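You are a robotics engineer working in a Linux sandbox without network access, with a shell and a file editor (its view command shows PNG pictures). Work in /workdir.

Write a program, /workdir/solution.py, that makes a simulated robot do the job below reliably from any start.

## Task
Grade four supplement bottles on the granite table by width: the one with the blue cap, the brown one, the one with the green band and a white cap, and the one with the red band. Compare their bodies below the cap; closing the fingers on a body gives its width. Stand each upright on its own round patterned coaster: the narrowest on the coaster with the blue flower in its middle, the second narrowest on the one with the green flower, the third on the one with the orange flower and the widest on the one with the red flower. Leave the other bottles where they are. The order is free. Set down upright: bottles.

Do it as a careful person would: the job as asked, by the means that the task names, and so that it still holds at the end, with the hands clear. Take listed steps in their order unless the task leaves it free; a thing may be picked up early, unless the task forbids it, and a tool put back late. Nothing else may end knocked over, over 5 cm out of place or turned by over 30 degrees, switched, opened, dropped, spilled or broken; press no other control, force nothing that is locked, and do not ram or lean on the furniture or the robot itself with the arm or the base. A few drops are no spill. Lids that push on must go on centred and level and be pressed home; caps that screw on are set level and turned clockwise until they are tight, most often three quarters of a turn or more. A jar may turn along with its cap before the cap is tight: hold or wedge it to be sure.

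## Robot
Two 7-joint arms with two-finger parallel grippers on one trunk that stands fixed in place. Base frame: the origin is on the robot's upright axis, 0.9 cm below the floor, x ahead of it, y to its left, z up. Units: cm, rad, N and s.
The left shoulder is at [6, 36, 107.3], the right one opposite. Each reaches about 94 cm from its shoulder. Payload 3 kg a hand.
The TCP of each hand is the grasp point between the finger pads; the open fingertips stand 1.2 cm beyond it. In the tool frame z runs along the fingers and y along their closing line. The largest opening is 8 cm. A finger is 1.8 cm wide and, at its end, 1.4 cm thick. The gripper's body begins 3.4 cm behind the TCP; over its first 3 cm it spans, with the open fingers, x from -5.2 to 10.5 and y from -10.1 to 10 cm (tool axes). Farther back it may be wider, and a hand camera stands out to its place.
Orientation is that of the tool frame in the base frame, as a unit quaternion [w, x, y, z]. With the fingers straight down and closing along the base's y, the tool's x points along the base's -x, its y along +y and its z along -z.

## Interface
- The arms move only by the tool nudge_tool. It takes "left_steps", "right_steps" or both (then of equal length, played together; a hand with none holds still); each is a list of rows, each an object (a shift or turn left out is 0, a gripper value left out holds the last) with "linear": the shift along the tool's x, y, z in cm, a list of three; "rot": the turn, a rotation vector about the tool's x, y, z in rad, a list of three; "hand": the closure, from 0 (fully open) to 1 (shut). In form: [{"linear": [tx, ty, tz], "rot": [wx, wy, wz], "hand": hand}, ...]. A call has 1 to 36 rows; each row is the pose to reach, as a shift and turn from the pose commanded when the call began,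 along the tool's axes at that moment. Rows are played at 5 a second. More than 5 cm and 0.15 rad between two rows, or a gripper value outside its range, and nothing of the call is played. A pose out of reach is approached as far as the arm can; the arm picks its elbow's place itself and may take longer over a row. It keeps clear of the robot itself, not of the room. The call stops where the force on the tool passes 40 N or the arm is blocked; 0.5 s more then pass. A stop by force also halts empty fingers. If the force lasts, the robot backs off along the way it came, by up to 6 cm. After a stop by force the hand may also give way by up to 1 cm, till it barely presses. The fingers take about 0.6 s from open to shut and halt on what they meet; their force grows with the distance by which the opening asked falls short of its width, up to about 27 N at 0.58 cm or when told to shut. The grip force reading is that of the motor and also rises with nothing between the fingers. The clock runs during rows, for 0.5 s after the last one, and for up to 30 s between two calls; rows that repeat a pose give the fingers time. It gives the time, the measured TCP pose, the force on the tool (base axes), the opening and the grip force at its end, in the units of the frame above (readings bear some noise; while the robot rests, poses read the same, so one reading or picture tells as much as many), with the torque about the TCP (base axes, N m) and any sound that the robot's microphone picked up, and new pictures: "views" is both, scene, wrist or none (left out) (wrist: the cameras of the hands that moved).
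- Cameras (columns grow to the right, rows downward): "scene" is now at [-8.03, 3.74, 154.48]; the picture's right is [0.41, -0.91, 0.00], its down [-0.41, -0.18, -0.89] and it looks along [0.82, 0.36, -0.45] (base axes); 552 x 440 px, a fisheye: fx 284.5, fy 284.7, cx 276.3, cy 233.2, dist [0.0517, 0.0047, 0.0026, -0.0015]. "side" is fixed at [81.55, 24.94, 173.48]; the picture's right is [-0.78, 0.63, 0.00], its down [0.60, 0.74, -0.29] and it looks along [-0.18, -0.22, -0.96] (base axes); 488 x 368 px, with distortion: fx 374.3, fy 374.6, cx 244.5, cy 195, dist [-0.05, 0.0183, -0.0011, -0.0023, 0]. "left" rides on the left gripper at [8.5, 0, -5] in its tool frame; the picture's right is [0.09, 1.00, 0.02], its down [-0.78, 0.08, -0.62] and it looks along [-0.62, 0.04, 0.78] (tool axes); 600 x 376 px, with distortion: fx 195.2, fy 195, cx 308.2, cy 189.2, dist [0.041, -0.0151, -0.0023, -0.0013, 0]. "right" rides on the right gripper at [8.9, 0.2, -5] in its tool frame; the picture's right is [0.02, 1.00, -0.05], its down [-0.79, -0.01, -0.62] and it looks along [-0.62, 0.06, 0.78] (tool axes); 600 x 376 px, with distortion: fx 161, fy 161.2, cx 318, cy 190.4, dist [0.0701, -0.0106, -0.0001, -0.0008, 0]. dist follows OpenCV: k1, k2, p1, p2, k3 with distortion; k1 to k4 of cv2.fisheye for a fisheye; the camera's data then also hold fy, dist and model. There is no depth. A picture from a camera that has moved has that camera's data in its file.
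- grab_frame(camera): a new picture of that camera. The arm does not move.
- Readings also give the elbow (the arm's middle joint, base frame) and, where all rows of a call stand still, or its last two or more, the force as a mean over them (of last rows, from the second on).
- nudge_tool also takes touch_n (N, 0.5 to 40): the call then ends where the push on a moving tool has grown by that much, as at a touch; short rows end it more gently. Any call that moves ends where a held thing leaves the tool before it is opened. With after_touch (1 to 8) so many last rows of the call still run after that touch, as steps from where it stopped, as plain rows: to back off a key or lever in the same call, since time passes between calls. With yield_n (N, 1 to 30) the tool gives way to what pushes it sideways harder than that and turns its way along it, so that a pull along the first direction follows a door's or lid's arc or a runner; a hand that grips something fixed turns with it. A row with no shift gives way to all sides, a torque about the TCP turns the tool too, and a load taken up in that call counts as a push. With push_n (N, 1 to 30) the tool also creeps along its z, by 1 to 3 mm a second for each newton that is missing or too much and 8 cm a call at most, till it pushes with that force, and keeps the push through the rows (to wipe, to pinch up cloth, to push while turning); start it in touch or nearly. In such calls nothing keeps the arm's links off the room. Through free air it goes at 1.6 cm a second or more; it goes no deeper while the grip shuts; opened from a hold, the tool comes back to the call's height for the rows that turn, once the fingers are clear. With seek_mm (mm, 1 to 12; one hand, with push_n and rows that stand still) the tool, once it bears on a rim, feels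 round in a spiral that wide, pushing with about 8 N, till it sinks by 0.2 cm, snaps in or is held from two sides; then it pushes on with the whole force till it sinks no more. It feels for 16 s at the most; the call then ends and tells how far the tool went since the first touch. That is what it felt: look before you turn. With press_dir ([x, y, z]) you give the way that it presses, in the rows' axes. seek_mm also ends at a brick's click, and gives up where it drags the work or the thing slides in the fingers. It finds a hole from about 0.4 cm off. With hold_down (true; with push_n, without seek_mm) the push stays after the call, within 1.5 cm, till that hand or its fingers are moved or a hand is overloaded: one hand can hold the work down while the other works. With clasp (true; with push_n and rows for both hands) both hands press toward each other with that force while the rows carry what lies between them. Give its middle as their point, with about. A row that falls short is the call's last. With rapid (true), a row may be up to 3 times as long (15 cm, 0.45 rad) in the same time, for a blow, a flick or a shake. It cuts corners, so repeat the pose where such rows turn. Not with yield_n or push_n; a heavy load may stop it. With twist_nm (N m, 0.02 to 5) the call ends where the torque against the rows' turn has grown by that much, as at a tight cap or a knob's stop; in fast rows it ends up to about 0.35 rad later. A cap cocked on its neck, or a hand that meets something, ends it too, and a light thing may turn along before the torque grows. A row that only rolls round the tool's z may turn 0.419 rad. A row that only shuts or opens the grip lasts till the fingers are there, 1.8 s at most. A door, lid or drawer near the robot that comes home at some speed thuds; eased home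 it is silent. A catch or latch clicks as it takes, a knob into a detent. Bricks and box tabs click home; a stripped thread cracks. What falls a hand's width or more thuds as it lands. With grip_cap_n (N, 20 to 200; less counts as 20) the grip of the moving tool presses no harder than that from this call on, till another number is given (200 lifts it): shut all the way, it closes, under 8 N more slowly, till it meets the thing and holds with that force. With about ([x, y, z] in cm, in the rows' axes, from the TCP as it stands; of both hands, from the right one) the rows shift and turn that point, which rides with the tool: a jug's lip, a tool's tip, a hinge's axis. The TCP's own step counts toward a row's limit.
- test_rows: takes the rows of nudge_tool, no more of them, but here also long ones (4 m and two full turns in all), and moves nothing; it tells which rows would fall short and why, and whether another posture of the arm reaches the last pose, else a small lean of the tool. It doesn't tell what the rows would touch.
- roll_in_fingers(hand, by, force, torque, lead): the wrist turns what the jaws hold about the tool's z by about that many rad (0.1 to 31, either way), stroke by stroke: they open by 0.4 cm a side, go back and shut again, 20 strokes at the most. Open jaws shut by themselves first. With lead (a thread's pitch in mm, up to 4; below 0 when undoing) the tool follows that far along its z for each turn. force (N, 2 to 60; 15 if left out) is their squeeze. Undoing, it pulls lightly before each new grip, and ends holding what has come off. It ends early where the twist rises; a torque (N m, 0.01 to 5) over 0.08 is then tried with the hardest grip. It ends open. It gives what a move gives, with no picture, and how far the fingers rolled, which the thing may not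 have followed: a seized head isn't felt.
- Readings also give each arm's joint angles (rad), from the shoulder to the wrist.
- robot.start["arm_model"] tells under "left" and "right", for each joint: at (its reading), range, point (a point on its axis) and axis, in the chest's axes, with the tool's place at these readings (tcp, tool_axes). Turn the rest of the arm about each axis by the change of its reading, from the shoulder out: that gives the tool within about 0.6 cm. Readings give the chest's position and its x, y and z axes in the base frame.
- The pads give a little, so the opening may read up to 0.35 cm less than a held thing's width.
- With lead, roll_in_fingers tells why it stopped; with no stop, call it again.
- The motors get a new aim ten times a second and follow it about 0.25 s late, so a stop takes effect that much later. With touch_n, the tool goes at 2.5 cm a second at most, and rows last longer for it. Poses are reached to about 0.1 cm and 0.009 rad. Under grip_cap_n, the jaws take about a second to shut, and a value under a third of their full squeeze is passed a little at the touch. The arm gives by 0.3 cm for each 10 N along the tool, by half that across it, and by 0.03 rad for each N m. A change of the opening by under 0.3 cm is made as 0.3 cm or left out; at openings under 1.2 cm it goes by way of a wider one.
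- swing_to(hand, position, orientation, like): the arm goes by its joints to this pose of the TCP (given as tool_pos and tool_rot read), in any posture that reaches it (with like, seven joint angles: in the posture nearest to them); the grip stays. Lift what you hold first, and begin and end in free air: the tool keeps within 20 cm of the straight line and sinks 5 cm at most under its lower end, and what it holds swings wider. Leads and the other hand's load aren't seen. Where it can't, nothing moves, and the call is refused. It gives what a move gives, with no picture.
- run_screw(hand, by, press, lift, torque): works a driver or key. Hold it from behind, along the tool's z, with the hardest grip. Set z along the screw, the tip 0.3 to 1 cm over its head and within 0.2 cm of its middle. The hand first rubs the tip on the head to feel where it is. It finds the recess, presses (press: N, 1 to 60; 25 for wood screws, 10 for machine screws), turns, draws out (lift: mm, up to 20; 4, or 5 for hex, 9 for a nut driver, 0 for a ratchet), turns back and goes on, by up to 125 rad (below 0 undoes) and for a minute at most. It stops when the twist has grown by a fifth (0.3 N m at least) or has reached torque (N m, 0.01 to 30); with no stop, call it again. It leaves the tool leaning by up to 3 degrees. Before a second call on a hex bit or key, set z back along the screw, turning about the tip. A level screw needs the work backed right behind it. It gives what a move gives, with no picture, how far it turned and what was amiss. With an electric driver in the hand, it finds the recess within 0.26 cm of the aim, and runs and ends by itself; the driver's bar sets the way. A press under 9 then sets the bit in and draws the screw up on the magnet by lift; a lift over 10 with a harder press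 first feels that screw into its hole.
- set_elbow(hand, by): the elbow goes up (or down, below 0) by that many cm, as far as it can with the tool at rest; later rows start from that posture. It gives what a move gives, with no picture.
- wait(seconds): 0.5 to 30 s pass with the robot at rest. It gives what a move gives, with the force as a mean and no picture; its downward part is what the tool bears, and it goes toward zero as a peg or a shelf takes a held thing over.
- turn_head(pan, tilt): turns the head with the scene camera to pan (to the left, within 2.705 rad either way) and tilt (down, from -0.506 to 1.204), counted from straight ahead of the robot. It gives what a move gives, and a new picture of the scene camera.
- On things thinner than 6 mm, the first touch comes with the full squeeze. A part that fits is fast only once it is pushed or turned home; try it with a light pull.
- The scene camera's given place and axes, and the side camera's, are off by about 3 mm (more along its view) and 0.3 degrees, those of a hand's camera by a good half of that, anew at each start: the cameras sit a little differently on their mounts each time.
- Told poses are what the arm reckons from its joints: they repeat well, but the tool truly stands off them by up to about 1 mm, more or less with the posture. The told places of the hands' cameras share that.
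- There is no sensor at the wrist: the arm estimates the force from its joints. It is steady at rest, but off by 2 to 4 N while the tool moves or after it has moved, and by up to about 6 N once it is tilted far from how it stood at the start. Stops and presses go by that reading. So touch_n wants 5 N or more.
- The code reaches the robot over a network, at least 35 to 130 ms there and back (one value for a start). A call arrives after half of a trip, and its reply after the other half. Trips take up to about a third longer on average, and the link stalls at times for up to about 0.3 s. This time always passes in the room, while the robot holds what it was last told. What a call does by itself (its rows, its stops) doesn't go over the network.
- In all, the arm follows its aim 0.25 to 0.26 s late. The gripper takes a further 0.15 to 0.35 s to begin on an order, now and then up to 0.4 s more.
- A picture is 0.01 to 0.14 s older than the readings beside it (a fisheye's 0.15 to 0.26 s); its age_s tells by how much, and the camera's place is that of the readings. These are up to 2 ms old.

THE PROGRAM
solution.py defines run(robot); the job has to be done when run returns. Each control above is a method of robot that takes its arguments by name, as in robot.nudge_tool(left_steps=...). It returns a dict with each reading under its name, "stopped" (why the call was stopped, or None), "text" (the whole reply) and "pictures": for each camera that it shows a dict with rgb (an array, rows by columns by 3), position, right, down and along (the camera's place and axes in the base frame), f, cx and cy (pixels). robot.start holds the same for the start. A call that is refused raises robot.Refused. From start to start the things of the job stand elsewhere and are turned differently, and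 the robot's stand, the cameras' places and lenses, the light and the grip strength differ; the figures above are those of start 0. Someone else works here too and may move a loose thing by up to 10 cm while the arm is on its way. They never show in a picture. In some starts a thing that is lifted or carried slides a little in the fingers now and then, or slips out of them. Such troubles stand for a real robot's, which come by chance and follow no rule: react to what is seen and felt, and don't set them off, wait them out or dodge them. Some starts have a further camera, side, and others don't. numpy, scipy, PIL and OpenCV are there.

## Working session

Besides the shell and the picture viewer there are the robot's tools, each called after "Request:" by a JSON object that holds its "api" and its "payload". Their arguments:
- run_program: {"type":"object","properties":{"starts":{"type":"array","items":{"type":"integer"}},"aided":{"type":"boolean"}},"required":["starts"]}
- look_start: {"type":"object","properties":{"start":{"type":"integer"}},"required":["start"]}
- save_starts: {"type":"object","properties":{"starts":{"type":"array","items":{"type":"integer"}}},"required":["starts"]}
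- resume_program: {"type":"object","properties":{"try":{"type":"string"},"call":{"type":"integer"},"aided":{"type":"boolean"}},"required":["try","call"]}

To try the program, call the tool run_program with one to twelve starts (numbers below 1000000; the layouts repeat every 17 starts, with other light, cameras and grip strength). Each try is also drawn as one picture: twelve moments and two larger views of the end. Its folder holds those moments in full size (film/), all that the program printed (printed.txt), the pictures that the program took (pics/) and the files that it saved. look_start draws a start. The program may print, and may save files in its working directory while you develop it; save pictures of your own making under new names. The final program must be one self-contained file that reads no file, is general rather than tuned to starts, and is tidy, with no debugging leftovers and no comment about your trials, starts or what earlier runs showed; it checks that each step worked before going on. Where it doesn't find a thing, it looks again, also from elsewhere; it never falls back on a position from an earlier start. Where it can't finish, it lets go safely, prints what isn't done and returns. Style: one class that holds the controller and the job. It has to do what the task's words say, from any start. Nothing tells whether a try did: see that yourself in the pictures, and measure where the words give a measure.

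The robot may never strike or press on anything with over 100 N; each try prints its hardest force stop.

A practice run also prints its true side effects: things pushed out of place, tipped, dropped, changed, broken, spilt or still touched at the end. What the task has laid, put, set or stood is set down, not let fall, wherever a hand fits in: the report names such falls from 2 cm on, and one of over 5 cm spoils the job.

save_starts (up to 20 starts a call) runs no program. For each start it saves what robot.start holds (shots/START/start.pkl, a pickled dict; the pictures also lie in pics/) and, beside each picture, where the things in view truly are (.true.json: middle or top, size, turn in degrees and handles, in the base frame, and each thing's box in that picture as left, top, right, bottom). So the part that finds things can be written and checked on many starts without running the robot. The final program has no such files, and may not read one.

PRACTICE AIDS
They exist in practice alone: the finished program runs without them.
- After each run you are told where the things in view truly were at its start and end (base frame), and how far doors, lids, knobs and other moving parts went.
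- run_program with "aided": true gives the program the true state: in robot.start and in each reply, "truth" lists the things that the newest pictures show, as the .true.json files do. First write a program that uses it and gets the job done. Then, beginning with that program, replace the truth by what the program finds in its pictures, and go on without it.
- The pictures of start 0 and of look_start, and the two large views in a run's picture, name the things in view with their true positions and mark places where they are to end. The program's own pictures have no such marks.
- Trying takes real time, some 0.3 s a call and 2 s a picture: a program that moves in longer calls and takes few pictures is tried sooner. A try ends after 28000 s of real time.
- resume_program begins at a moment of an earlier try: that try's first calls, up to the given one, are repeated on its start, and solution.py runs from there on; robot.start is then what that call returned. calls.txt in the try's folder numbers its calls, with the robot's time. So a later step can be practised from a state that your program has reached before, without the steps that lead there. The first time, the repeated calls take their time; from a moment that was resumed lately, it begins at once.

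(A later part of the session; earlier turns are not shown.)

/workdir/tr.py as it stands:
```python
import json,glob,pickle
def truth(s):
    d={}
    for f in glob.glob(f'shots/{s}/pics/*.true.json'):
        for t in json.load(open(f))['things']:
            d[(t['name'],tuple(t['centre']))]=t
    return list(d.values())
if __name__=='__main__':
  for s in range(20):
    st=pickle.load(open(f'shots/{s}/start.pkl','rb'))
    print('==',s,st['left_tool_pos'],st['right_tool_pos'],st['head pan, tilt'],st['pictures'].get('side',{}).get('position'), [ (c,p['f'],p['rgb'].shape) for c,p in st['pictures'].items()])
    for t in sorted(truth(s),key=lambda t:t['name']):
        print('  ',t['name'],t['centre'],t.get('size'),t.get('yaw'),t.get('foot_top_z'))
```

View /workdir/m0.png

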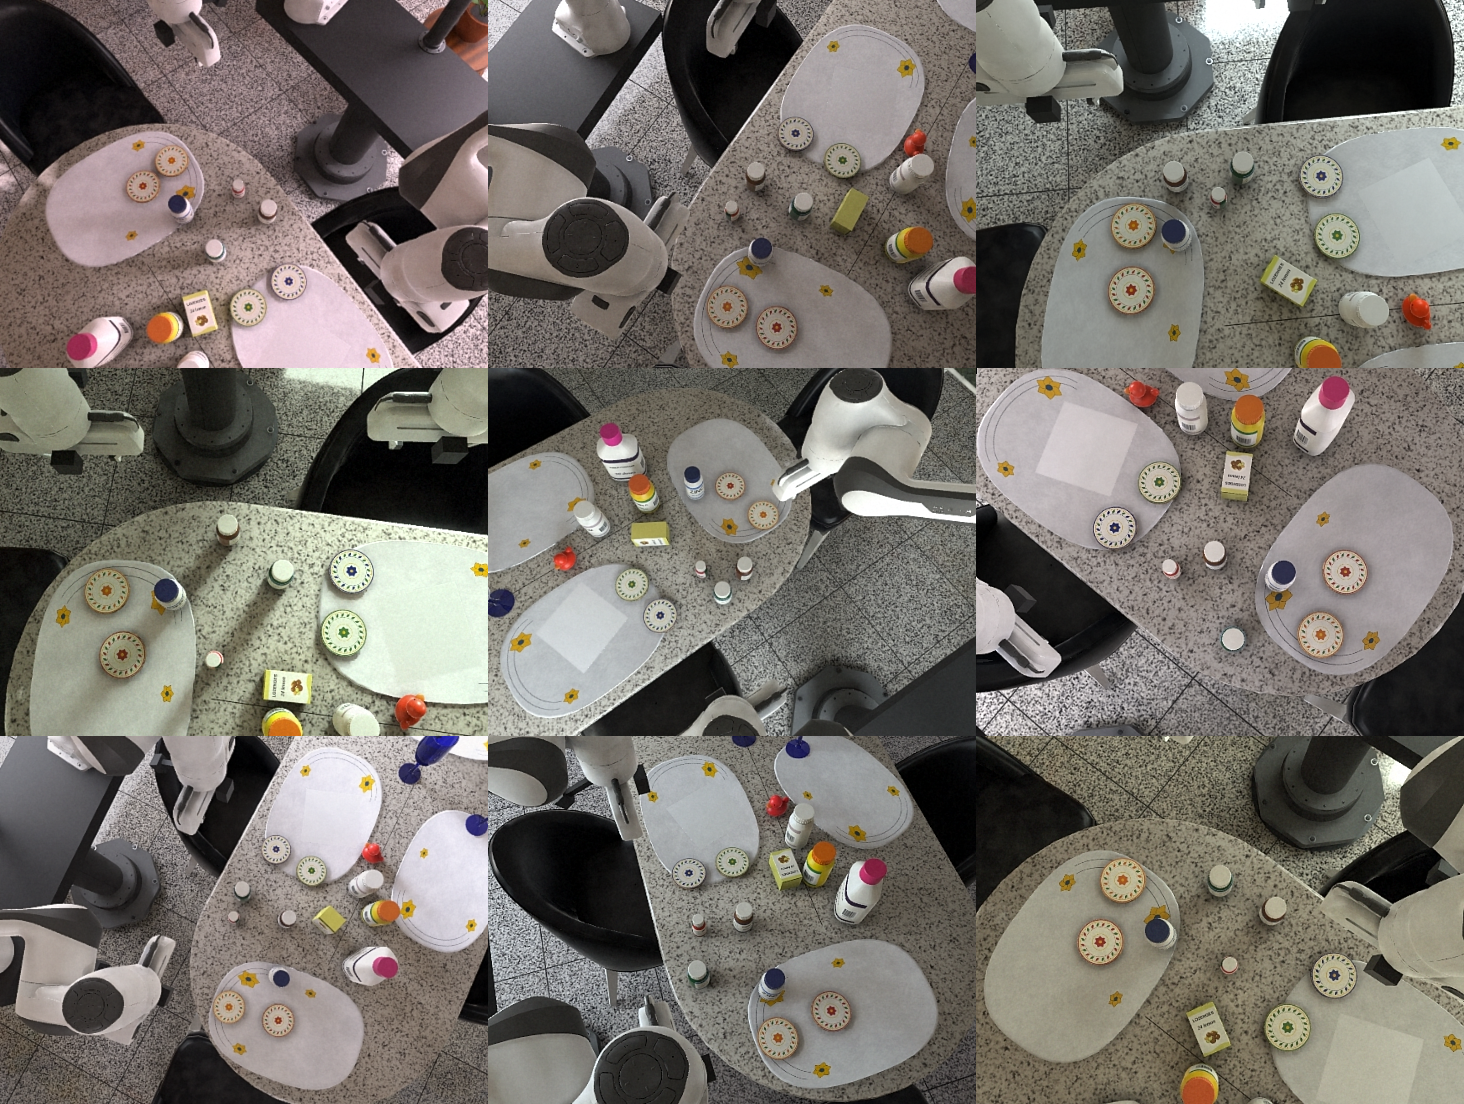

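View /workdir/m1.png

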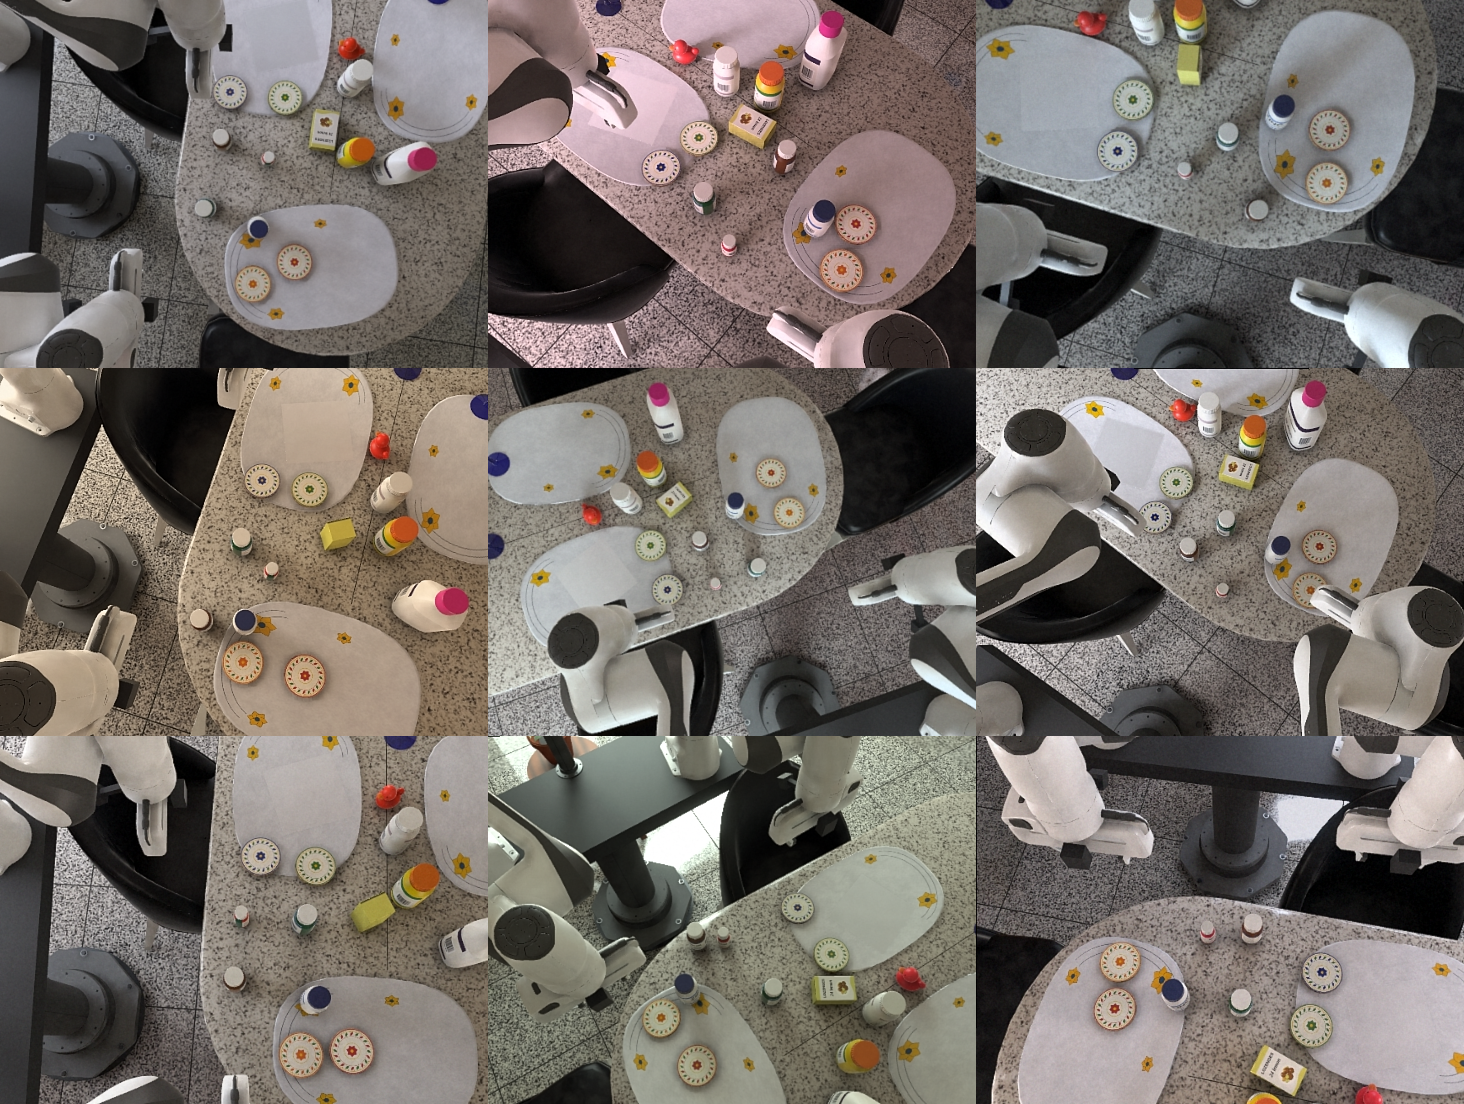

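```bash
cd /workdir; python3 -c "
from tr import *
import numpy as np
for s in range(20):
    o=[]
    for t in sorted(truth(s),key=lambda t:t['name']):
        if t['name'].split()[0] in ('biotin','fish','magnesium','zinc','tile'):
            c=np.array(t['centre'])
            o.append('%s(%.0f,%.0f)%.1f L%.0f R%.0f'%(t['name'][:2],c[0],c[1],t['size'][0],np.hypot(c[0]-6,c[1]-36),np.hypot(c[0]-6,c[1]+36)))
    print(s,' | '.join(o))
"
python3 -c "
from PIL import Image
W=Image.new('RGB',(552*3,440*2))
for i in range(6):
    W.paste(Image.open(f'shots/{i+1}/pics/000_scene.png'),(i%3*552,i//3*440))
W.save('m0.png')
W=Image.new('RGB',(600*2,376*3))
for i in range(3):
    W.paste(Image.open(f'shots/{i+1}/pics/000_left.png'),(0,i*376))
    W.paste(Image.open(f'shots/{i+1}/pics/000_right.png'),(600,i*376))
W.save('m1.png')
"
```

```text
0 bi(64,1)3.2 L68 R69 | fi(62,11)4.6 L62 R73 | ma(79,10)4.8 L77 R86 | ti(69,27)9.2 L64 R89 | ti(81,26)9.2 L75 R97 | ti(73,-17)9.2 L86 R69 | ti(83,-16)9.2 L93 R80 | zi(79,-3)5.2 L83 R80
1 bi(63,7)3.2 L64 R71 | fi(64,16)4.6 L61 R78 | ma(76,15)4.8 L73 R87 | ti(67,32)9.2 L61 R91 | ti(80,31)9.2 L74 R100 | ti(72,-12)9.2 L82 R70 | ti(84,-11)9.2 L91 R81 | zi(73,1)5.2 L75 R76
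2 bi(70,19)3.2 L66 R84 | fi(65,11)4.6 L64 R75 | ma(64,25)4.8 L59 R84 | ti(66,41)9.2 L60 R98 | ti(79,42)9.2 L73 R107 | ti(73,2)9.2 L75 R77 | ti(86,1)9.2 L87 R88 | zi(76,11)5.2 L75 R85
3 bi(87,7)3.2 L86 R92 | fi(62,9)4.6 L62 R72 | ma(71,19)4.8 L67 R85 | ti(69,34)9.2 L63 R94 | ti(81,32)9.2 L76 R101 | ti(74,-16)9.2 L86 R71 | ti(87,-11)9.2 L94 R84 | zi(75,-2)5.2 L79 R77
4 bi(70,24)3.2 L66 R88 | fi(64,14)4.6 L62 R77 | ma(62,22)4.8 L58 R81 | ti(66,39)9.2 L60 R96 | ti(78,42)9.2 L72 R106 | ti(76,0)9.2 L79 R79 | ti(89,3)9.2 L89 R92 | zi(93,13)5.2 L90 R100
5 bi(68,21)3.2 L64 R84 | fi(75,16)4.6 L72 R87 | ma(65,3)4.8 L68 R71 | ti(67,36)9.2 L61 R94 | ti(80,36)9.2 L74 R103 | ti(77,-9)9.2 L85 R76 | ti(90,-5)9.2 L94 R90 | zi(80,4)5.2 L81 R85
6 bi(70,1)3.2 L73 R74 | fi(84,7)4.6 L84 R89 | ma(70,9)4.8 L69 R78 | ti(74,25)9.2 L68 R91 | ti(86,23)9.2 L81 R99 | ti(78,-23)9.2 L93 R74 | ti(93,-21)9.2 L104 R88 | zi(88,-9)5.2 L94 R86
7 bi(70,10)3.2 L69 R79 | fi(81,9)4.6 L80 R87 | ma(66,-1)4.8 L71 R70 | ti(72,26)9.2 L67 R91 | ti(84,26)9.2 L79 R100 | ti(79,-20)9.2 L92 R75 | ti(93,-18)9.2 L102 R89 | zi(81,-9)5.2 L88 R80
8 bi(76,9)3.2 L75 R83 | fi(63,10)4.6 L63 R73 | ma(64,-2)4.8 L69 R67 | ti(66,27)9.2 L61 R87 | ti(80,24)9.2 L75 R96 | ti(74,-18)9.2 L87 R70 | ti(86,-15)9.2 L95 R83 | zi(78,-5)5.2 L83 R79
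9 bi(78,6)3.2 L78 R83 | fi(66,10)4.6 L65 R75 | ma(62,-7)4.8 L71 R63 | ti(67,23)9.2 L63 R85 | ti(82,22)9.2 L77 R95 | ti(75,-26)9.2 L93 R70 | ti(85,-20)9.2 L97 R81 | zi(76,-12)5.2 L84 R74
10 bi(60,-2)3.2 L66 R64 | fi(83,-1)4.6 L86 R85 | ma(65,8)4.8 L66 R74 | ti(67,22)9.2 L63 R84 | ti(78,19)9.2 L74 R91 | ti(69,-24)9.2 L87 R64 | ti(80,-22)9.2 L94 R75 | zi(75,-15)5.2 L85 R72
11 bi(66,15)3.2 L64 R79 | fi(62,-2)4.6 L68 R66 | ma(76,8)4.8 L75 R82 | ti(67,30)9.2 L61 R90 | ti(78,30)9.2 L73 R98 | ti(72,-15)9.2 L83 R69 | ti(84,-13)9.2 L92 R81 | zi(83,-1)5.2 L86 R85
12 bi(73,7)3.2 L73 R80 | fi(61,-8)4.6 L70 R62 | ma(65,12)4.8 L64 R76 | ti(65,29)9.2 L59 R88 | ti(77,30)9.2 L71 R97 | ti(72,-14)9.2 L83 R70 | ti(86,-13)9.2 L94 R84 | zi(70,-6)5.2 L77 R71
13 bi(63,15)3.2 L60 R76 | fi(75,16)4.6 L72 R86 | ma(64,3)4.8 L66 R70 | ti(65,29)9.2 L60 R88 | ti(79,30)9.2 L73 R98 | ti(76,-12)9.2 L85 R74 | ti(89,-10)9.2 L95 R87 | zi(82,4)5.2 L82 R85
14 bi(61,5)3.2 L63 R69 | fi(65,17)4.6 L62 R80 | ma(76,14)4.8 L73 R85 | ti(68,30)9.2 L62 R91 | ti(79,31)9.2 L73 R99 | ti(73,-13)9.2 L84 R71 | ti(84,-10)9.2 L91 R83 | zi(76,-1)5.2 L80 R79
15 bi(62,14)3.2 L60 R75 | fi(60,1)4.6 L64 R65 | ma(75,13)4.8 L73 R85 | ti(66,29)9.2 L61 R89 | ti(78,26)9.2 L73 R96 | ti(73,-15)9.2 L84 R70 | ti(84,-14)9.2 L92 R81 | zi(76,-4)5.2 L81 R77
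16 bi(64,8)3.2 L65 R73 | fi(60,2)4.6 L64 R66 | ma(82,9)4.8 L81 R89 | ti(67,29)9.2 L62 R89 | ti(82,28)9.2 L77 R100 | ti(72,-16)9.2 L84 R69 | ti(86,-14)9.2 L94 R83 | zi(71,-7)5.2 L78 R71
17 bi(64,1)3.2 L68 R69 | fi(62,11)4.6 L62 R73 | ma(79,10)4.8 L77 R86 | ti(69,27)9.2 L64 R89 | ti(81,26)9.2 L75 R97 | ti(73,-17)9.2 L86 R69 | ti(83,-16)9.2 L93 R80 | zi(79,-3)5.2 L83 R80
18 bi(63,7)3.2 L64 R71 | fi(64,16)4.6 L61 R78 | ma(76,15)4.8 L73 R87 | ti(67,32)9.2 L61 R91 | ti(80,31)9.2 L74 R100 | ti(72,-12)9.2 L82 R70 | ti(84,-11)9.2 L91 R81 | zi(73,1)5.2 L75 R76
19 bi(70,19)3.2 L66 R84 | fi(65,11)4.6 L64 R75 | ma(64,24)4.8 L59 R84 | ti(66,41)9.2 L60 R98 | ti(79,42)9.2 L73 R107 | ti(73,2)9.2 L75 R77 | ti(86,1)9.2 L87 R88 | zi(76,11)5.2 L75 R85
```

View /workdir/m0.png

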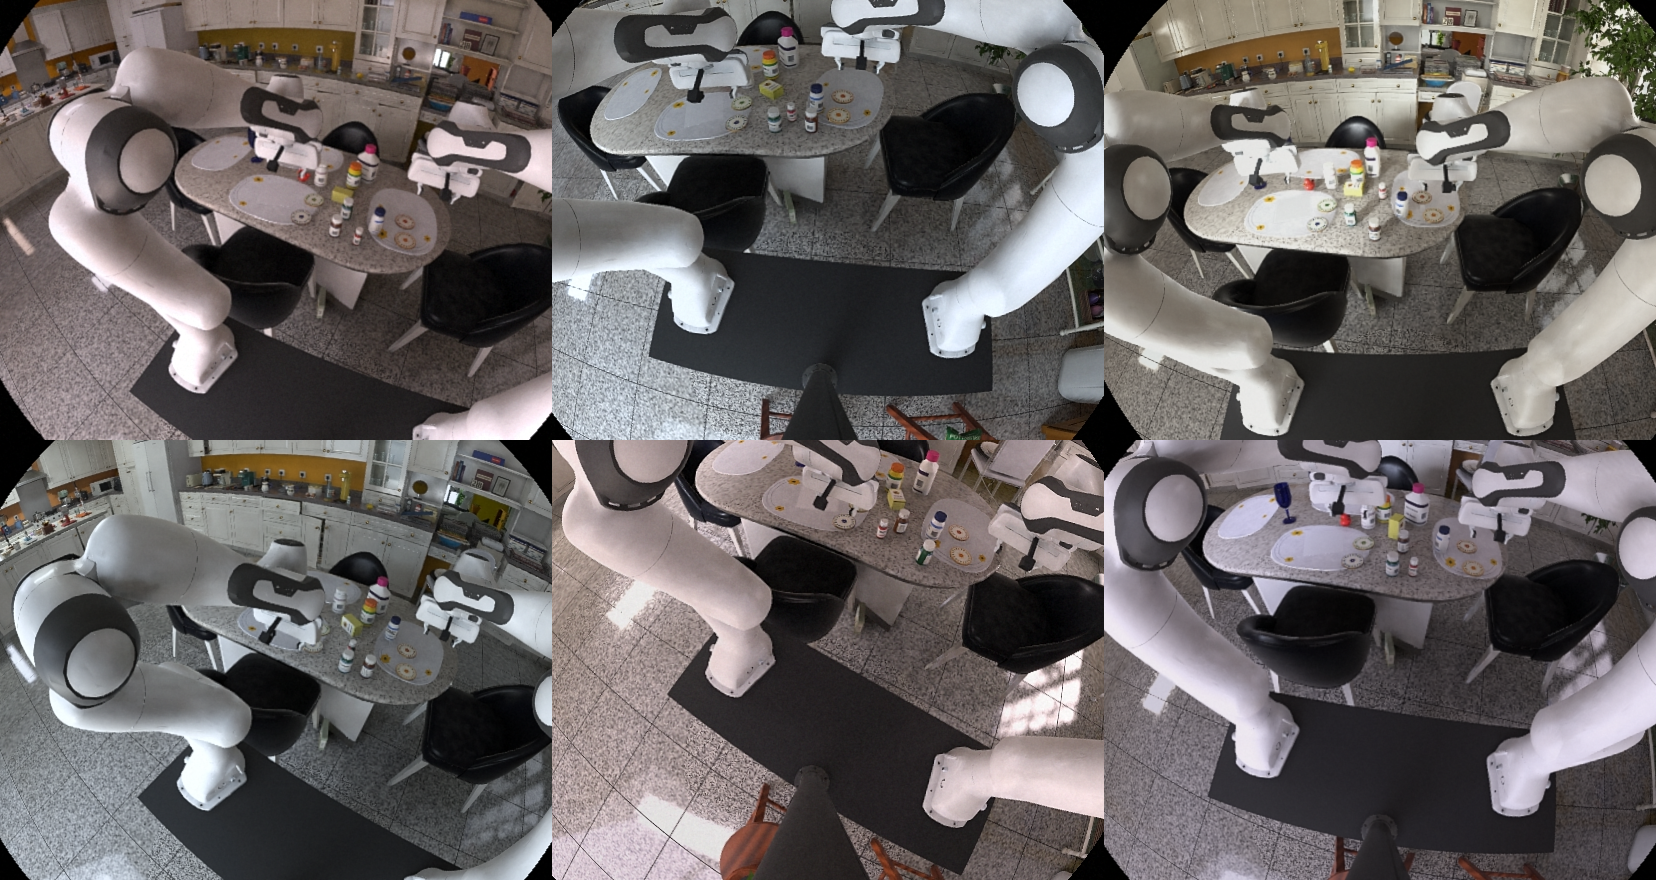

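View /workdir/m1.png

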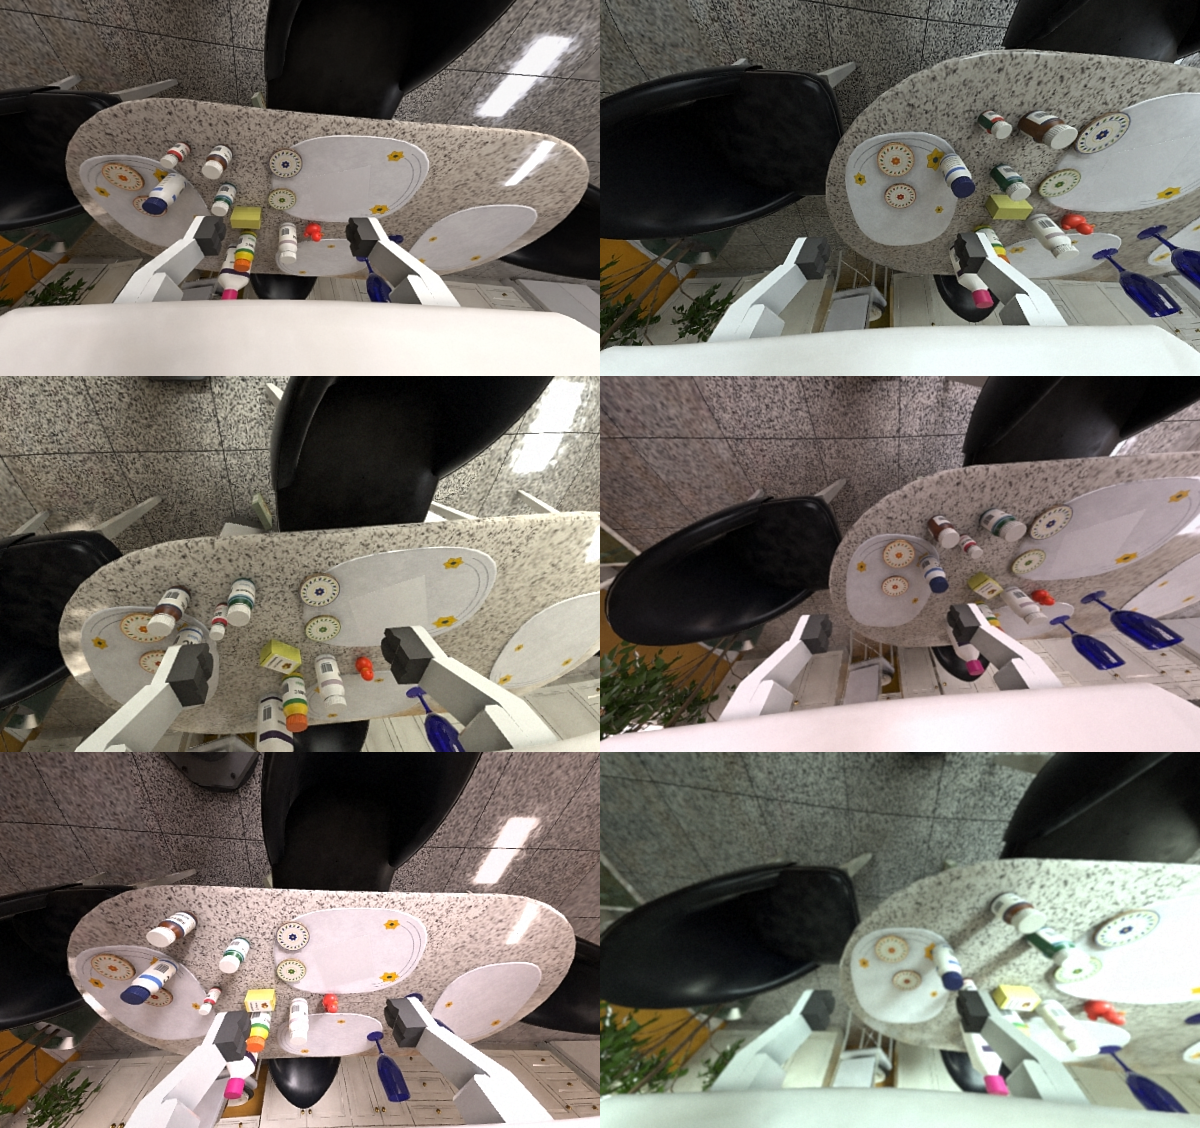

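```bash
mkdir -p /workdir/dev; cd /workdir; cat > dev/base.py <<'E'
import pickle, os, time
import numpy as np, cv2
from scipy.spatial.transform import Rotation as Rot

def quat_mat(q): return Rot.from_quat([q[1],q[2],q[3],q[0]]).as_matrix()
def mat_quat(R):
    x,y,z,w=Rot.from_matrix(R).as_quat(); return [float(w),float(x),float(y),float(z)]
def tool_axes(yaw,tilt):
    """camera side toward yaw; fingers lean toward yaw by tilt"""
    f=np.array([np.cos(yaw),np.sin(yaw),0]); u=np.array([0,0,1.])
    z=f*np.sin(tilt)-u*np.cos(tilt); x=f*np.cos(tilt)+u*np.sin(tilt)
    return np.column_stack([x,np.cross(z,x),z])
SH={'left':np.array([6,36.]),'right':np.array([6,-36.])}
def radial(h,p):
    d=np.array(p[:2])-SH[h]; return np.arctan2(d[1],d[0])
class B:
    def __init__(s,robot):
        s.r=robot; s.st=robot.start; s.shots=[]; s.truth={}
        s.note(s.st)
    def note(s,res):
        if 'left_tool_pos' in res: s.st=res
        for t in res.get('truth') or []:
            s.truth[t['name'] if 'bottle' in t['name'] else (t['name'],round(t['centre'][0]),round(t['centre'][1]))]=t
        for c,p in (res.get('pictures') or {}).items():
            s.shots.append(dict(p,cam=c,truth=res.get('truth'),state={k:v for k,v in s.st.items() if k not in('pictures','truth','text')}))
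        if res.get('stopped'): print('STOP',res['stopped'])
        return res
    def pose(s,h): return np.array(s.st[h+'_tool_pos']),quat_mat(s.st[h+'_tool_rot'])
    def swing(s,h,p,R,**k):
        return s.note(s.r.swing_to(hand=h,position=[float(v) for v in p],orientation=mat_quat(R),**k))
    def move(s,h,p,R=None,step=3.,turn=.12,**k):
        p0,R0=s.pose(h); R=R0 if R is None else R
        d=R0.T@(np.array(p)-p0); w=Rot.from_matrix(R0.T@R).as_rotvec()
        n=int(max(1,np.ceil(np.linalg.norm(d)/step),np.ceil(np.linalg.norm(w)/turn)))
        rows=[dict(linear=list(map(float,d*i/n)),rot=list(map(float,w*i/n))) for i in range(1,n+1)]
        return s.note(s.r.nudge_tool(**{h+'_steps':rows},**k))
    def grip(s,h,v,n=2,**k):
        return s.note(s.r.nudge_tool(**{h+'_steps':[dict(hand=v)]*n},**k))
    def snap(s,c): return s.note(s.r.grab_frame(camera=c))
    def save(s): pickle.dump(s.shots,open('shots.pkl','wb'))
E
cat dev/base.py > solution.py; cat >> solution.py <<'E'
def run(robot):
    print(os.getcwd(), os.path.exists('/workdir/dev/base.py'), os.cpu_count())
    b=B(robot)
    r=b.note(robot.turn_head(pan=0.05,tilt=0.72))
    print(r['text'])
    for h,p in (('left',[70,25,105]),('right',[70,-22,105])):
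        r=b.swing(h,p,tool_axes(radial(h,p),.5)); print(r['text'])
        r=b.snap(h); print(r.keys(), r['text'])
    b.snap('side'); b.snap('scene')
    for k,t in b.truth.items(): print(t)
    h='left'
    for name in ['fish oil bottle','magnesium bottle','biotin bottle','zinc bottle']:
        t=b.truth[name]; c=np.array(t['centre']); top=t['foot_top_z'][1]
        R=tool_axes(radial(h,c),0 if name[0]!='z' else 0)
        b.move(h,[c[0],c[1],top+10],R); b.snap(h)
        t=b.truth[name]; c=np.array(t['centre']); top=t['foot_top_z'][1]
        b.move(h,[c[0],c[1],top+3],R); b.snap(h)
        for d in (-0.3,0.5,1.0,1.5,2,2.5,3):
            r=b.move(h,[c[0],c[1],top-d],R,step=1,touch_n=8)
            r=b.grip(h,1,grip_cap_n=20)
            print(name,d,r['t'],r[h+'_tool_pos'],r[h+'_finger_gap'],r[h+'_finger_force'],r[h+'_contact_force'])
            if d==3:
                r=b.grip(h,1,grip_cap_n=200)
                print(' hard',r[h+'_finger_gap'],r[h+'_finger_force'])
                b.snap(h); b.snap('right')
            b.grip(h,0)
        b.snap(h)
        b.move(h,[c[0],c[1],top+10],R)
    b.save()
E
```

```text
(no output)
```

Request:
{"api": "run_program", "payload": {"starts": [1], "aided": true}}

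```text
start 1: the program ran to its end; ended at 181 s after 127 calls; force stops 0; side effects: zinc bottle tipped; picture: runs/002_start1/film.png
truly, at the start (base frame, cm): biotin bottle middle [62.8, 6.6, 80.4], turned 171.0 degrees; tile coaster middle [66.9, 31.9, 77.1], turned -140.0 degrees; fish oil bottle middle [63.8, 16.0, 81.2], turned 175.0 degrees; tile coaster middle [80.1, 31.0, 77.1], turned 107.0 degrees; magnesium bottle middle [76.2, 14.7, 81.1], turned 166.0 degrees; tile coaster middle [71.9, -12.4, 77.1], turned 163.0 degrees; zinc bottle middle [72.9, 1.1, 82.4], turned 39.0 degrees; tile coaster middle [83.5, -11.1, 77.1], turned 166.0 degrees; laminated placemat middle [86.9, -10.0, 76.6], turned 3.0 degrees; laminated placemat middle [75.4, 49.4, 76.6], turned -93.0 degrees; paper napkin middle [77.8, 48.6, 76.8], its own corners [[83.9, 59.0, 76.8], [67.5, 54.7, 76.8], [71.8, 38.2, 76.8], [88.2, 42.6, 76.8]], 100% lying open
truly, at the end (base frame, cm): biotin bottle middle [62.8, 6.6, 80.4], turned 172.0 degrees; tile coaster middle [66.9, 31.9, 77.1], turned -140.0 degrees; fish oil bottle middle [63.8, 16.0, 81.2], turned 175.0 degrees; tile coaster middle [80.1, 31.0, 77.1], turned 107.0 degrees; magnesium bottle middle [76.2, 14.8, 81.1], turned 166.0 degrees; tile coaster middle [71.9, -12.4, 77.1], turned 163.0 degrees; zinc bottle middle [77.8, -1.2, 79.3], turned 62.0 degrees; tile coaster middle [83.5, -11.1, 77.1], turned 166.0 degrees; laminated placemat middle [86.9, -10.0, 76.6], turned 3.0 degrees; lozenge box middle [86.5, 19.3, 79.1], turned 178.0 degrees; vitamin c bottle middle [100.7, 17.6, 82.6], turned -145.0 degrees; fiber powder bottle middle [110.4, 13.1, 85.9], turned -115.0 degrees; calcium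 bottle middle [95.2, 33.0, 82.6], turned -173.0 degrees
28.9 [63.74, 15.99, 84.89] 3.65 18.0 [0.9, 0.2, 1.0]
fish oil bottle 1.5 33.6 [63.83, 16.01, 84.33] 3.72 16.9 [0.7, -0.3, 0.5]
fish oil bottle 2 38.3 [63.83, 16.0, 83.93] 4.13 17.3 [0.7, -0.3, 1.3]
fish oil bottle 2.5 42.9 [63.81, 16.03, 83.43] 4.39 17.4 [0.4, 0.0, 1.2]
fish oil bottle 3 47.2 [63.7, 16.03, 82.91] 4.43 16.5 [1.7, -0.2, 0.3]
 hard 4.38 25.0
magnesium bottle -0.3 58.6 [76.31, 14.74, 86.08] 3.74 17.2 [0.6, 1.6, 1.1]
magnesium bottle 0.5 63.4 [76.2, 14.72, 85.34] 3.81 17.8 [0.2, 0.6, 1.3]
magnesium bottle 1.0 68.4 [76.15, 14.7, 84.81] 3.81 17.7 [1.2, 0.7, 0.9]
magnesium bottle 1.5 73.0 [76.21, 14.72, 84.28] 3.86 17.3 [0.8, -0.1, 1.1]
magnesium bottle 2 77.5 [76.21, 14.72, 83.79] 4.39 16.5 [0.6, 0.9, 1.2]
magnesium bottle 2.5 82.2 [76.23, 14.63, 83.34] 4.58 16.6 [0.1, -0.1, 1.3]
magnesium bottle 3 86.5 [76.18, 14.75, 82.79] 4.62 16.8 [0.2, 0.5, 1.1]
 hard 4.56 25.1
biotin bottle -0.3 98.6 [62.75, 6.63, 84.77] 2.44 17.4 [-0.9, 0.1, 1.6]
biotin bottle 0.5 104.2 [62.81, 6.58, 83.87] 2.54 18.5 [0.1, 0.7, 1.8]
biotin bottle 1.0 109.7 [62.81, 6.59, 83.41] 2.54 17.7 [1.1, 1.3, 0.5]
STOP stopped in row 1 (left hand): the force on the tool changed by as much as was asked; the commanded pose now lies on the row's line, as far along as the tool got
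biotin bottle 1.5 115.3 [62.82, 6.6, 83.13] 2.54 18.1 [0.9, -0.7, 1.3]
STOP stopped in row 1 (left hand): the force on the tool changed by as much as was asked; the commanded pose now lies on the row's line, as far along as the tool got
biotin bottle 2 120.9 [62.81, 6.64, 83.0] 2.54 18.5 [0.0, -0.5, 2.3]
STOP stopped in row 2 (left hand): the force on the tool changed by as much as was asked; the commanded pose now lies on the row's line, as far along as the tool got
biotin bottle 2.5 126.7 [62.84, 6.6, 82.37] 2.83 17.2 [0.5, 0.2, 0.4]
biotin bottle 3 132.0 [62.75, 6.6, 81.31] 3.03 17.5 [0.7, 1.0, 1.3]
 hard 2.99 25.5
zinc bottle -0.3 145.3 [77.58, -1.17, 83.23] 0.0 20.5 [0.7, 1.0, 1.1]
zinc bottle 0.5 151.3 [77.56, -1.19, 83.27] 0.0 19.9 [0.5, 0.2, 2.7]
STOP stopped in row 1 (left hand): the held thing left the tool; the commanded pose is now the measured one
zinc bottle 1.0 157.7 [77.8, -1.17, 83.21] 0.0 20.2 [1.9, 1.5, 3.2]
zinc bottle 1.5 163.1 [77.51, -1.21, 81.39] 4.75 17.4 [0.5, 1.1, 1.1]
zinc bottle 2 167.6 [77.51, -1.21, 81.37] 4.76 17.2 [0.6, 1.3, 1.1]
zinc bottle 2.5 172.2 [77.4, -1.13, 80.5] 4.99 16.9 [-0.5, 0.8, 0.7]
zinc bottle 3 176.6 [77.4, -1.13, 80.5] 4.99 17.4 [-0.4, 0.9, 0.5]
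 hard 4.94 25.0
```

View /workdir/runs/002_start1/film.png

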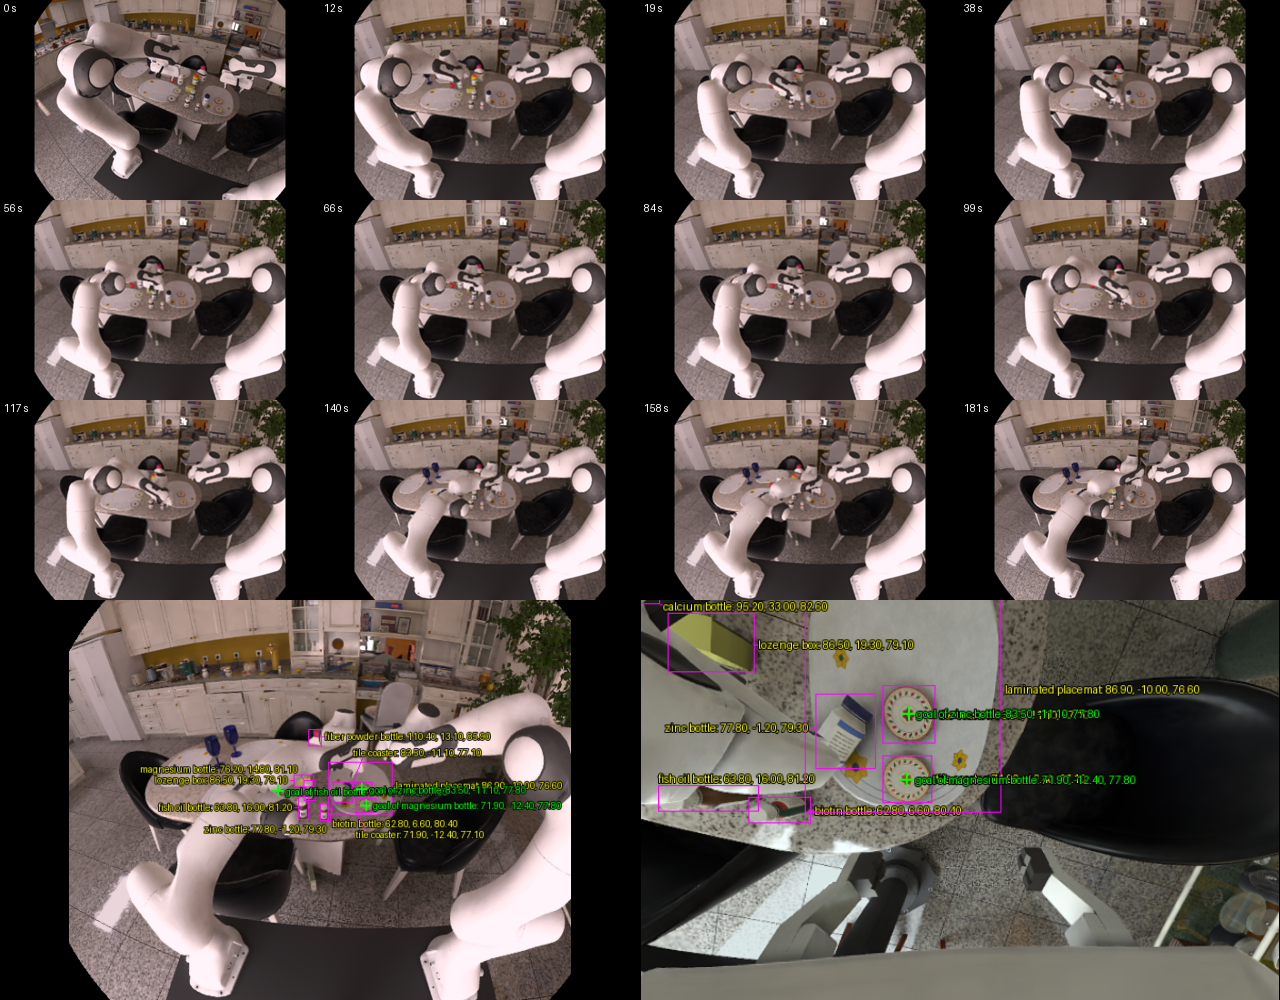

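```bash
cd /workdir; ls runs/002_start1 runs/002_start1/*/; head -c 5000 runs/002_start1/printed.txt; head -20 runs/002_start1/calls.txt | cut -c1-250
```

```text
runs/002_start1:
calls.txt
film
film.png
pics
printed.txt
shots.pkl
solution.py

runs/002_start1/film/:
00_0s.png
01_12s.png
02_19s.png
03_38s.png
04_56s.png
05_66s.png
06_84s.png
07_99s.png
08_117s.png
09_140s.png
10_158s.png
11_181s.png

runs/002_start1/pics/:
000_left.json
000_left.png
000_right.json
000_right.png
000_scene.json
000_scene.png
000_side.json
000_side.png
001_scene.json
001_scene.png
003_left.json
003_left.png
007_right.json
007_right.png
008_side.json
008_side.png
009_scene.json
009_scene.png
011_left.json
011_left.png
013_left.json
013_left.png
040_left.json
040_left.png
041_right.json
041_right.png
044_left.json
044_left.png
047_left.json
047_left.png
049_left.json
049_left.png
077_left.json
077_left.png
078_right.json
078_right.png
080_left.json
080_left.png
084_left.json
084_left.png
086_left.json
086_left.png
114_left.json
114_left.png
115_right.json
115_right.png
117_left.json
117_left.png
120_left.json
120_left.png
123_left.json
123_left.png
149_left.json
149_left.png
150_right.json
150_right.png
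152_left.json
152_left.png
/workdir/runs/002_start1 True 2
t: 1.3
left_tool_pos: [52.3, 31.7, 109.34]
left_tool_rot: [0.001, -0.002, 1.0, -0.001]
left_contact_force: [0.1, 0.3, 0.4]
left_ft_torque: [-0.01, -0.03, 0.02]
left_finger_gap: 8.0
left_finger_force: 0.1
left_joint angles: [0.007, -0.265, 0.08, 2.302, 0.024, 1.103, 0.077]
left_elbow: [5.59, 35.3, 139.99]
right_tool_pos: [60.45, -13.15, 109.17]
right_tool_rot: [0.0, 0.0, 1.0, 0.0]
right_contact_force: [-0.1, 0.2, -0.3]
right_ft_torque: [-0.02, -0.01, -0.01]
right_finger_gap: 8.0
right_finger_force: 0.0
right_joint angles: [0.312, 0.113, 0.089, 1.871, -0.01, 1.155, 0.405]
right_elbow: [17.02, -31.69, 137.81]
chest position: [0.01, 0.02, 107.31]
chest axes: [[1.0, 0.0, 0.0], [0.0, 1.0, 0.0], [0.0, 0.0, 1.0]]
head pan, tilt: [0.052, 0.721]
t: 6.3
left_tool_pos: [69.95, 24.99, 105.0]
left_tool_rot: [0.021, 0.965, -0.083, 0.247]
left_contact_force: [0.2, 1.6, -0.2]
left_ft_torque: [-0.11, -0.08, 0.07]
left_finger_gap: 8.0
left_finger_force: 0.0
left_joint angles: [-0.157, 0.148, 0.328, 2.131, -0.112, 0.37, -3.063]
left_elbow: [18.7, 35.3, 137.4]
right_tool_pos: [60.46, -13.12, 109.17]
right_tool_rot: [0.0, 0.0, 1.0, 0.0]
right_contact_force: [-0.2, -0.3, 0.3]
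right_ft_torque: [0.04, 0.09, 0.09]
right_finger_gap: 8.0
right_finger_force: 0.0
right_joint angles: [0.312, 0.113, 0.089, 1.871, -0.01, 1.157, 0.405]
right_elbow: [17.02, -31.69, 137.81]
chest position: [0.01, 0.02, 107.31]
chest axes: [[1.0, 0.0, 0.0], [0.0, 1.0, 0.0], [0.0, 0.0, 1.0]]
head pan, tilt: [0.051, 0.721]
dict_keys(['stopped', 'text', 'taken', 'truth', 'pictures']) taken
t: 11.7
left_tool_pos: [70.04, 25.01, 105.0]
left_tool_rot: [0.021, 0.965, -0.082, 0.247]
left_contact_force: [0.0, 2.6, -0.7]
left_ft_torque: [-0.22, -0.1, -0.01]
left_finger_gap: 8.0
left_finger_force: 0.1
left_joint angles: [-0.157, 0.15, 0.328, 2.129, -0.112, 0.372, -3.063]
left_elbow: [18.7, 35.3, 137.4]
right_tool_pos: [70.03, -21.97, 104.98]
right_tool_rot: [-0.028, 0.963, 0.103, 0.248]
right_contact_force: [-1.3, 0.1, 0.7]
right_ft_torque: [-0.11, -0.02, 0.17]
right_finger_gap: 8.0
right_finger_force: 0.0
right_joint angles: [-0.161, 0.171, 0.377, 2.108, -0.143, 0.372, -3.039]
right_elbow: [19.29, -35.1, 137.1]
chest position: [0.01, 0.02, 107.31]
chest axes: [[1.0, 0.0, 0.0], [0.0, 1.0, 0.0], [0.0, 0.0, 1.0]]
head pan, tilt: [0.051, 0.721]
dict_keys(['stopped', 'text', 'taken', 'truth', 'pictures']) taken
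{'name': 'biotin bottle', 'centre': [62.8, 6.6, 80.4], 'size': [3.2, 3.2, 8.0], 'yaw': 171.0, 'tilt': 0, 'foot_top_z': [76.4, 84.4]}
{'name': 'tile coaster', 'centre': [66.9, 31.9, 77.1], 'size': [9.2, 9.1, 0.7], 'yaw': -140.0, 'tilt': 0, 'foot_top_z': [76.8, 77.5]}
{'name': 'fish oil bottle', 'centre': [63.8, 16.0, 81.2], 'size': [4.6, 4.6, 9.5], 'yaw': 175.0, 'tilt': 0, 'foot_top_z': [76.4, 85.9]}
{'name': 'tile coaster', 'centre': [80.1, 31.0, 77.1], 'size': [9.2, 9.0, 0.7], 'yaw': 107.0, 'tilt': 0, 'foot_top_z': [76.8, 77.5]}
{'name': 'magnesium bottle', 'centre': [76.2, 14.7, 81.1], 'size': [4.8, 4.8, 9.4], 'yaw': 166.0, 'tilt': 0, 'foot_top_z': [76.4, 85.8]}
{'name': 'tile coaster', 'centre': [71.9, -12.4, 77.1], 'size': [9.2, 9.0, 0.7], 'yaw': 163.0, 'tilt': 0, 'foot_top_z': [76.8, 77.5]}
{'name': 'zinc bottle', 'centre': [72.9, 1.1, 82.4], 'size': [5.2, 5.2, 11.2], 'yaw': 39.0, 'tilt': 0, 'foot_top_z': [76.8, 88.0]}
{'name': 'tile coaster', 'centre': [83.5, -11.1, 77.1], 'size': [9.2, 9.1, 0.7], 'yaw': 166.0, 'tilt': 0, 'foot_top_z': [76.8, 77.5]}
{'name': 'laminated placemat', 'centre': [86.9, -10.0, 76.6], 'size': [43.3, 32.2, 0.4], 'yaw': 3.0, 'tilt': 0, 'foot_top_z': [76.4, 76.8]}
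{'name': 'laminated placemat', 'centre': [75.4, 49.4, 76.6], 'size': [43.3, 32.2, 0.4], 'yaw': -93.0, 'tilt': 0, 'foot_top_z': [76.4, 76.8]}
{'name': 'paper napkin', 'centre': [77.8, 48.6, 76.8], 'corners': [[71.8, 38.2, 76.8], [88.2, 42.6, 76.8], [83.9, 59.0, 76.8], [67.5, 54.7, 76.8]], 'top_z': 76.8, 'own_corners': [[83.9, 59.0, 76.8], [67.5, 54.7, 76.8], [71.8, 38.2, 76.8], [88.2, 42.6, 76.8]], 'lies_open': 1.0}
{'name': 'lozenge box', 'centre': [86.5, 19.3, 79.1], 'size': [5.5, 9.0, 4.4], 'yaw': 178.0, 'tilt': 90, 'foot_top_z': [76.4, 81.9]}
{'name': 'calcium bottle', 'centre': [95.2, 33.0, 82.6], 'size': [6.2, 6.2, 12.5], 'yaw': -173.0, 'tilt': 0, 'foot_top_z': [76.4, 88.9]}
{'name': 'vitamin c bottle', 'centre': [100.7, 17.6, 82.6], 'size': [6.6, 6.6, 12.5], 'yaw': -145.0, 'tilt': 0, 'foot_top_z': [76.4, 88.9]}
{'name': 'toy duck', 'centre': [94.2, 42.2, 79.6], 'size': [6.0, 4.8, 6.5], 'yaw': 111.0, 'tilt': 0, 'foot_top_z': [76.4, 82.9]}
fish oil bottle -0.3 18.9 [63.8, 16.03, 86.16] 3.6 17.4 [0.0, -0.1, 0.2]
fish oil bottle 0.5 23.9 [63.84, 16.01, 85.46] 3.61 17.8 [1.1, -0.5, 1.4]
fish oil bottle 1.0 28.9 [63.74, 15.99, 84.89] 3.65 18.0 [0.9, 0.2, 1.0]
fish oil bottle 1.5 33.6 [63.83, 16.01, 84.33] 3.72 16.9 [0.7, -0.3, 0.5]
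fish oil bottle 2 38.3 [63.83, 16.0, 83.93] 4.13 17.3 [0.7, -0.3, 1.3]
fish oil bottle 2.5 42.9 [63.81, 16.03, 83.43] 1 1.3 s turn_head
2 6.3 s swing_to
3 6.4 s grab_frame
4 11.7 s swing_to
5 11.8 s grab_frame
6 11.8 s grab_frame
7 11.9 s grab_frame
8 13.5 s nudge_tool
9 13.5 s grab_frame
10 14.7 s nudge_tool
11 14.8 s grab_frame
12 16.5 s nudge_tool
13 18.9 s nudge_tool
14 20.5 s nudge_tool
15 21.3 s nudge_tool
16 23.9 s nudge_tool
17 25.8 s nudge_tool
18 26.6 s nudge_tool
19 28.9 s nudge_tool
20 30.3 s nudge_tool
```

```bash
cd /workdir; cat > dev/mont.py <<'E'
import sys
from PIL import Image
def mont(files,out,cols=2,scale=1):
    ims=[Image.open(f).convert('RGB') if isinstance(f,str) else Image.fromarray(f) for f in files]
    ims=[i.resize((int(i.width*scale),int(i.height*scale)),Image.LANCZOS) for i in ims]
    w=max(i.width for i in ims);h=max(i.height for i in ims)
    W=Image.new('RGB',(w*cols,h*((len(ims)+cols-1)//cols)))
    for k,i in enumerate(ims): W.paste(i,(k%cols*w,k//cols*h))
    W.save(out)
if __name__=='__main__': mont(sys.argv[4:],sys.argv[1],int(sys.argv[2]),float(sys.argv[3]))
E
cd runs/002_start1/pics; python3 /workdir/dev/mont.py /workdir/m0.png 3 1 003_left.png 007_right.png 011_left.png 013_left.png 040_left.png 041_right.png 078_right.png 084_left.png 115_right.png
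```

```text
(no output)
```

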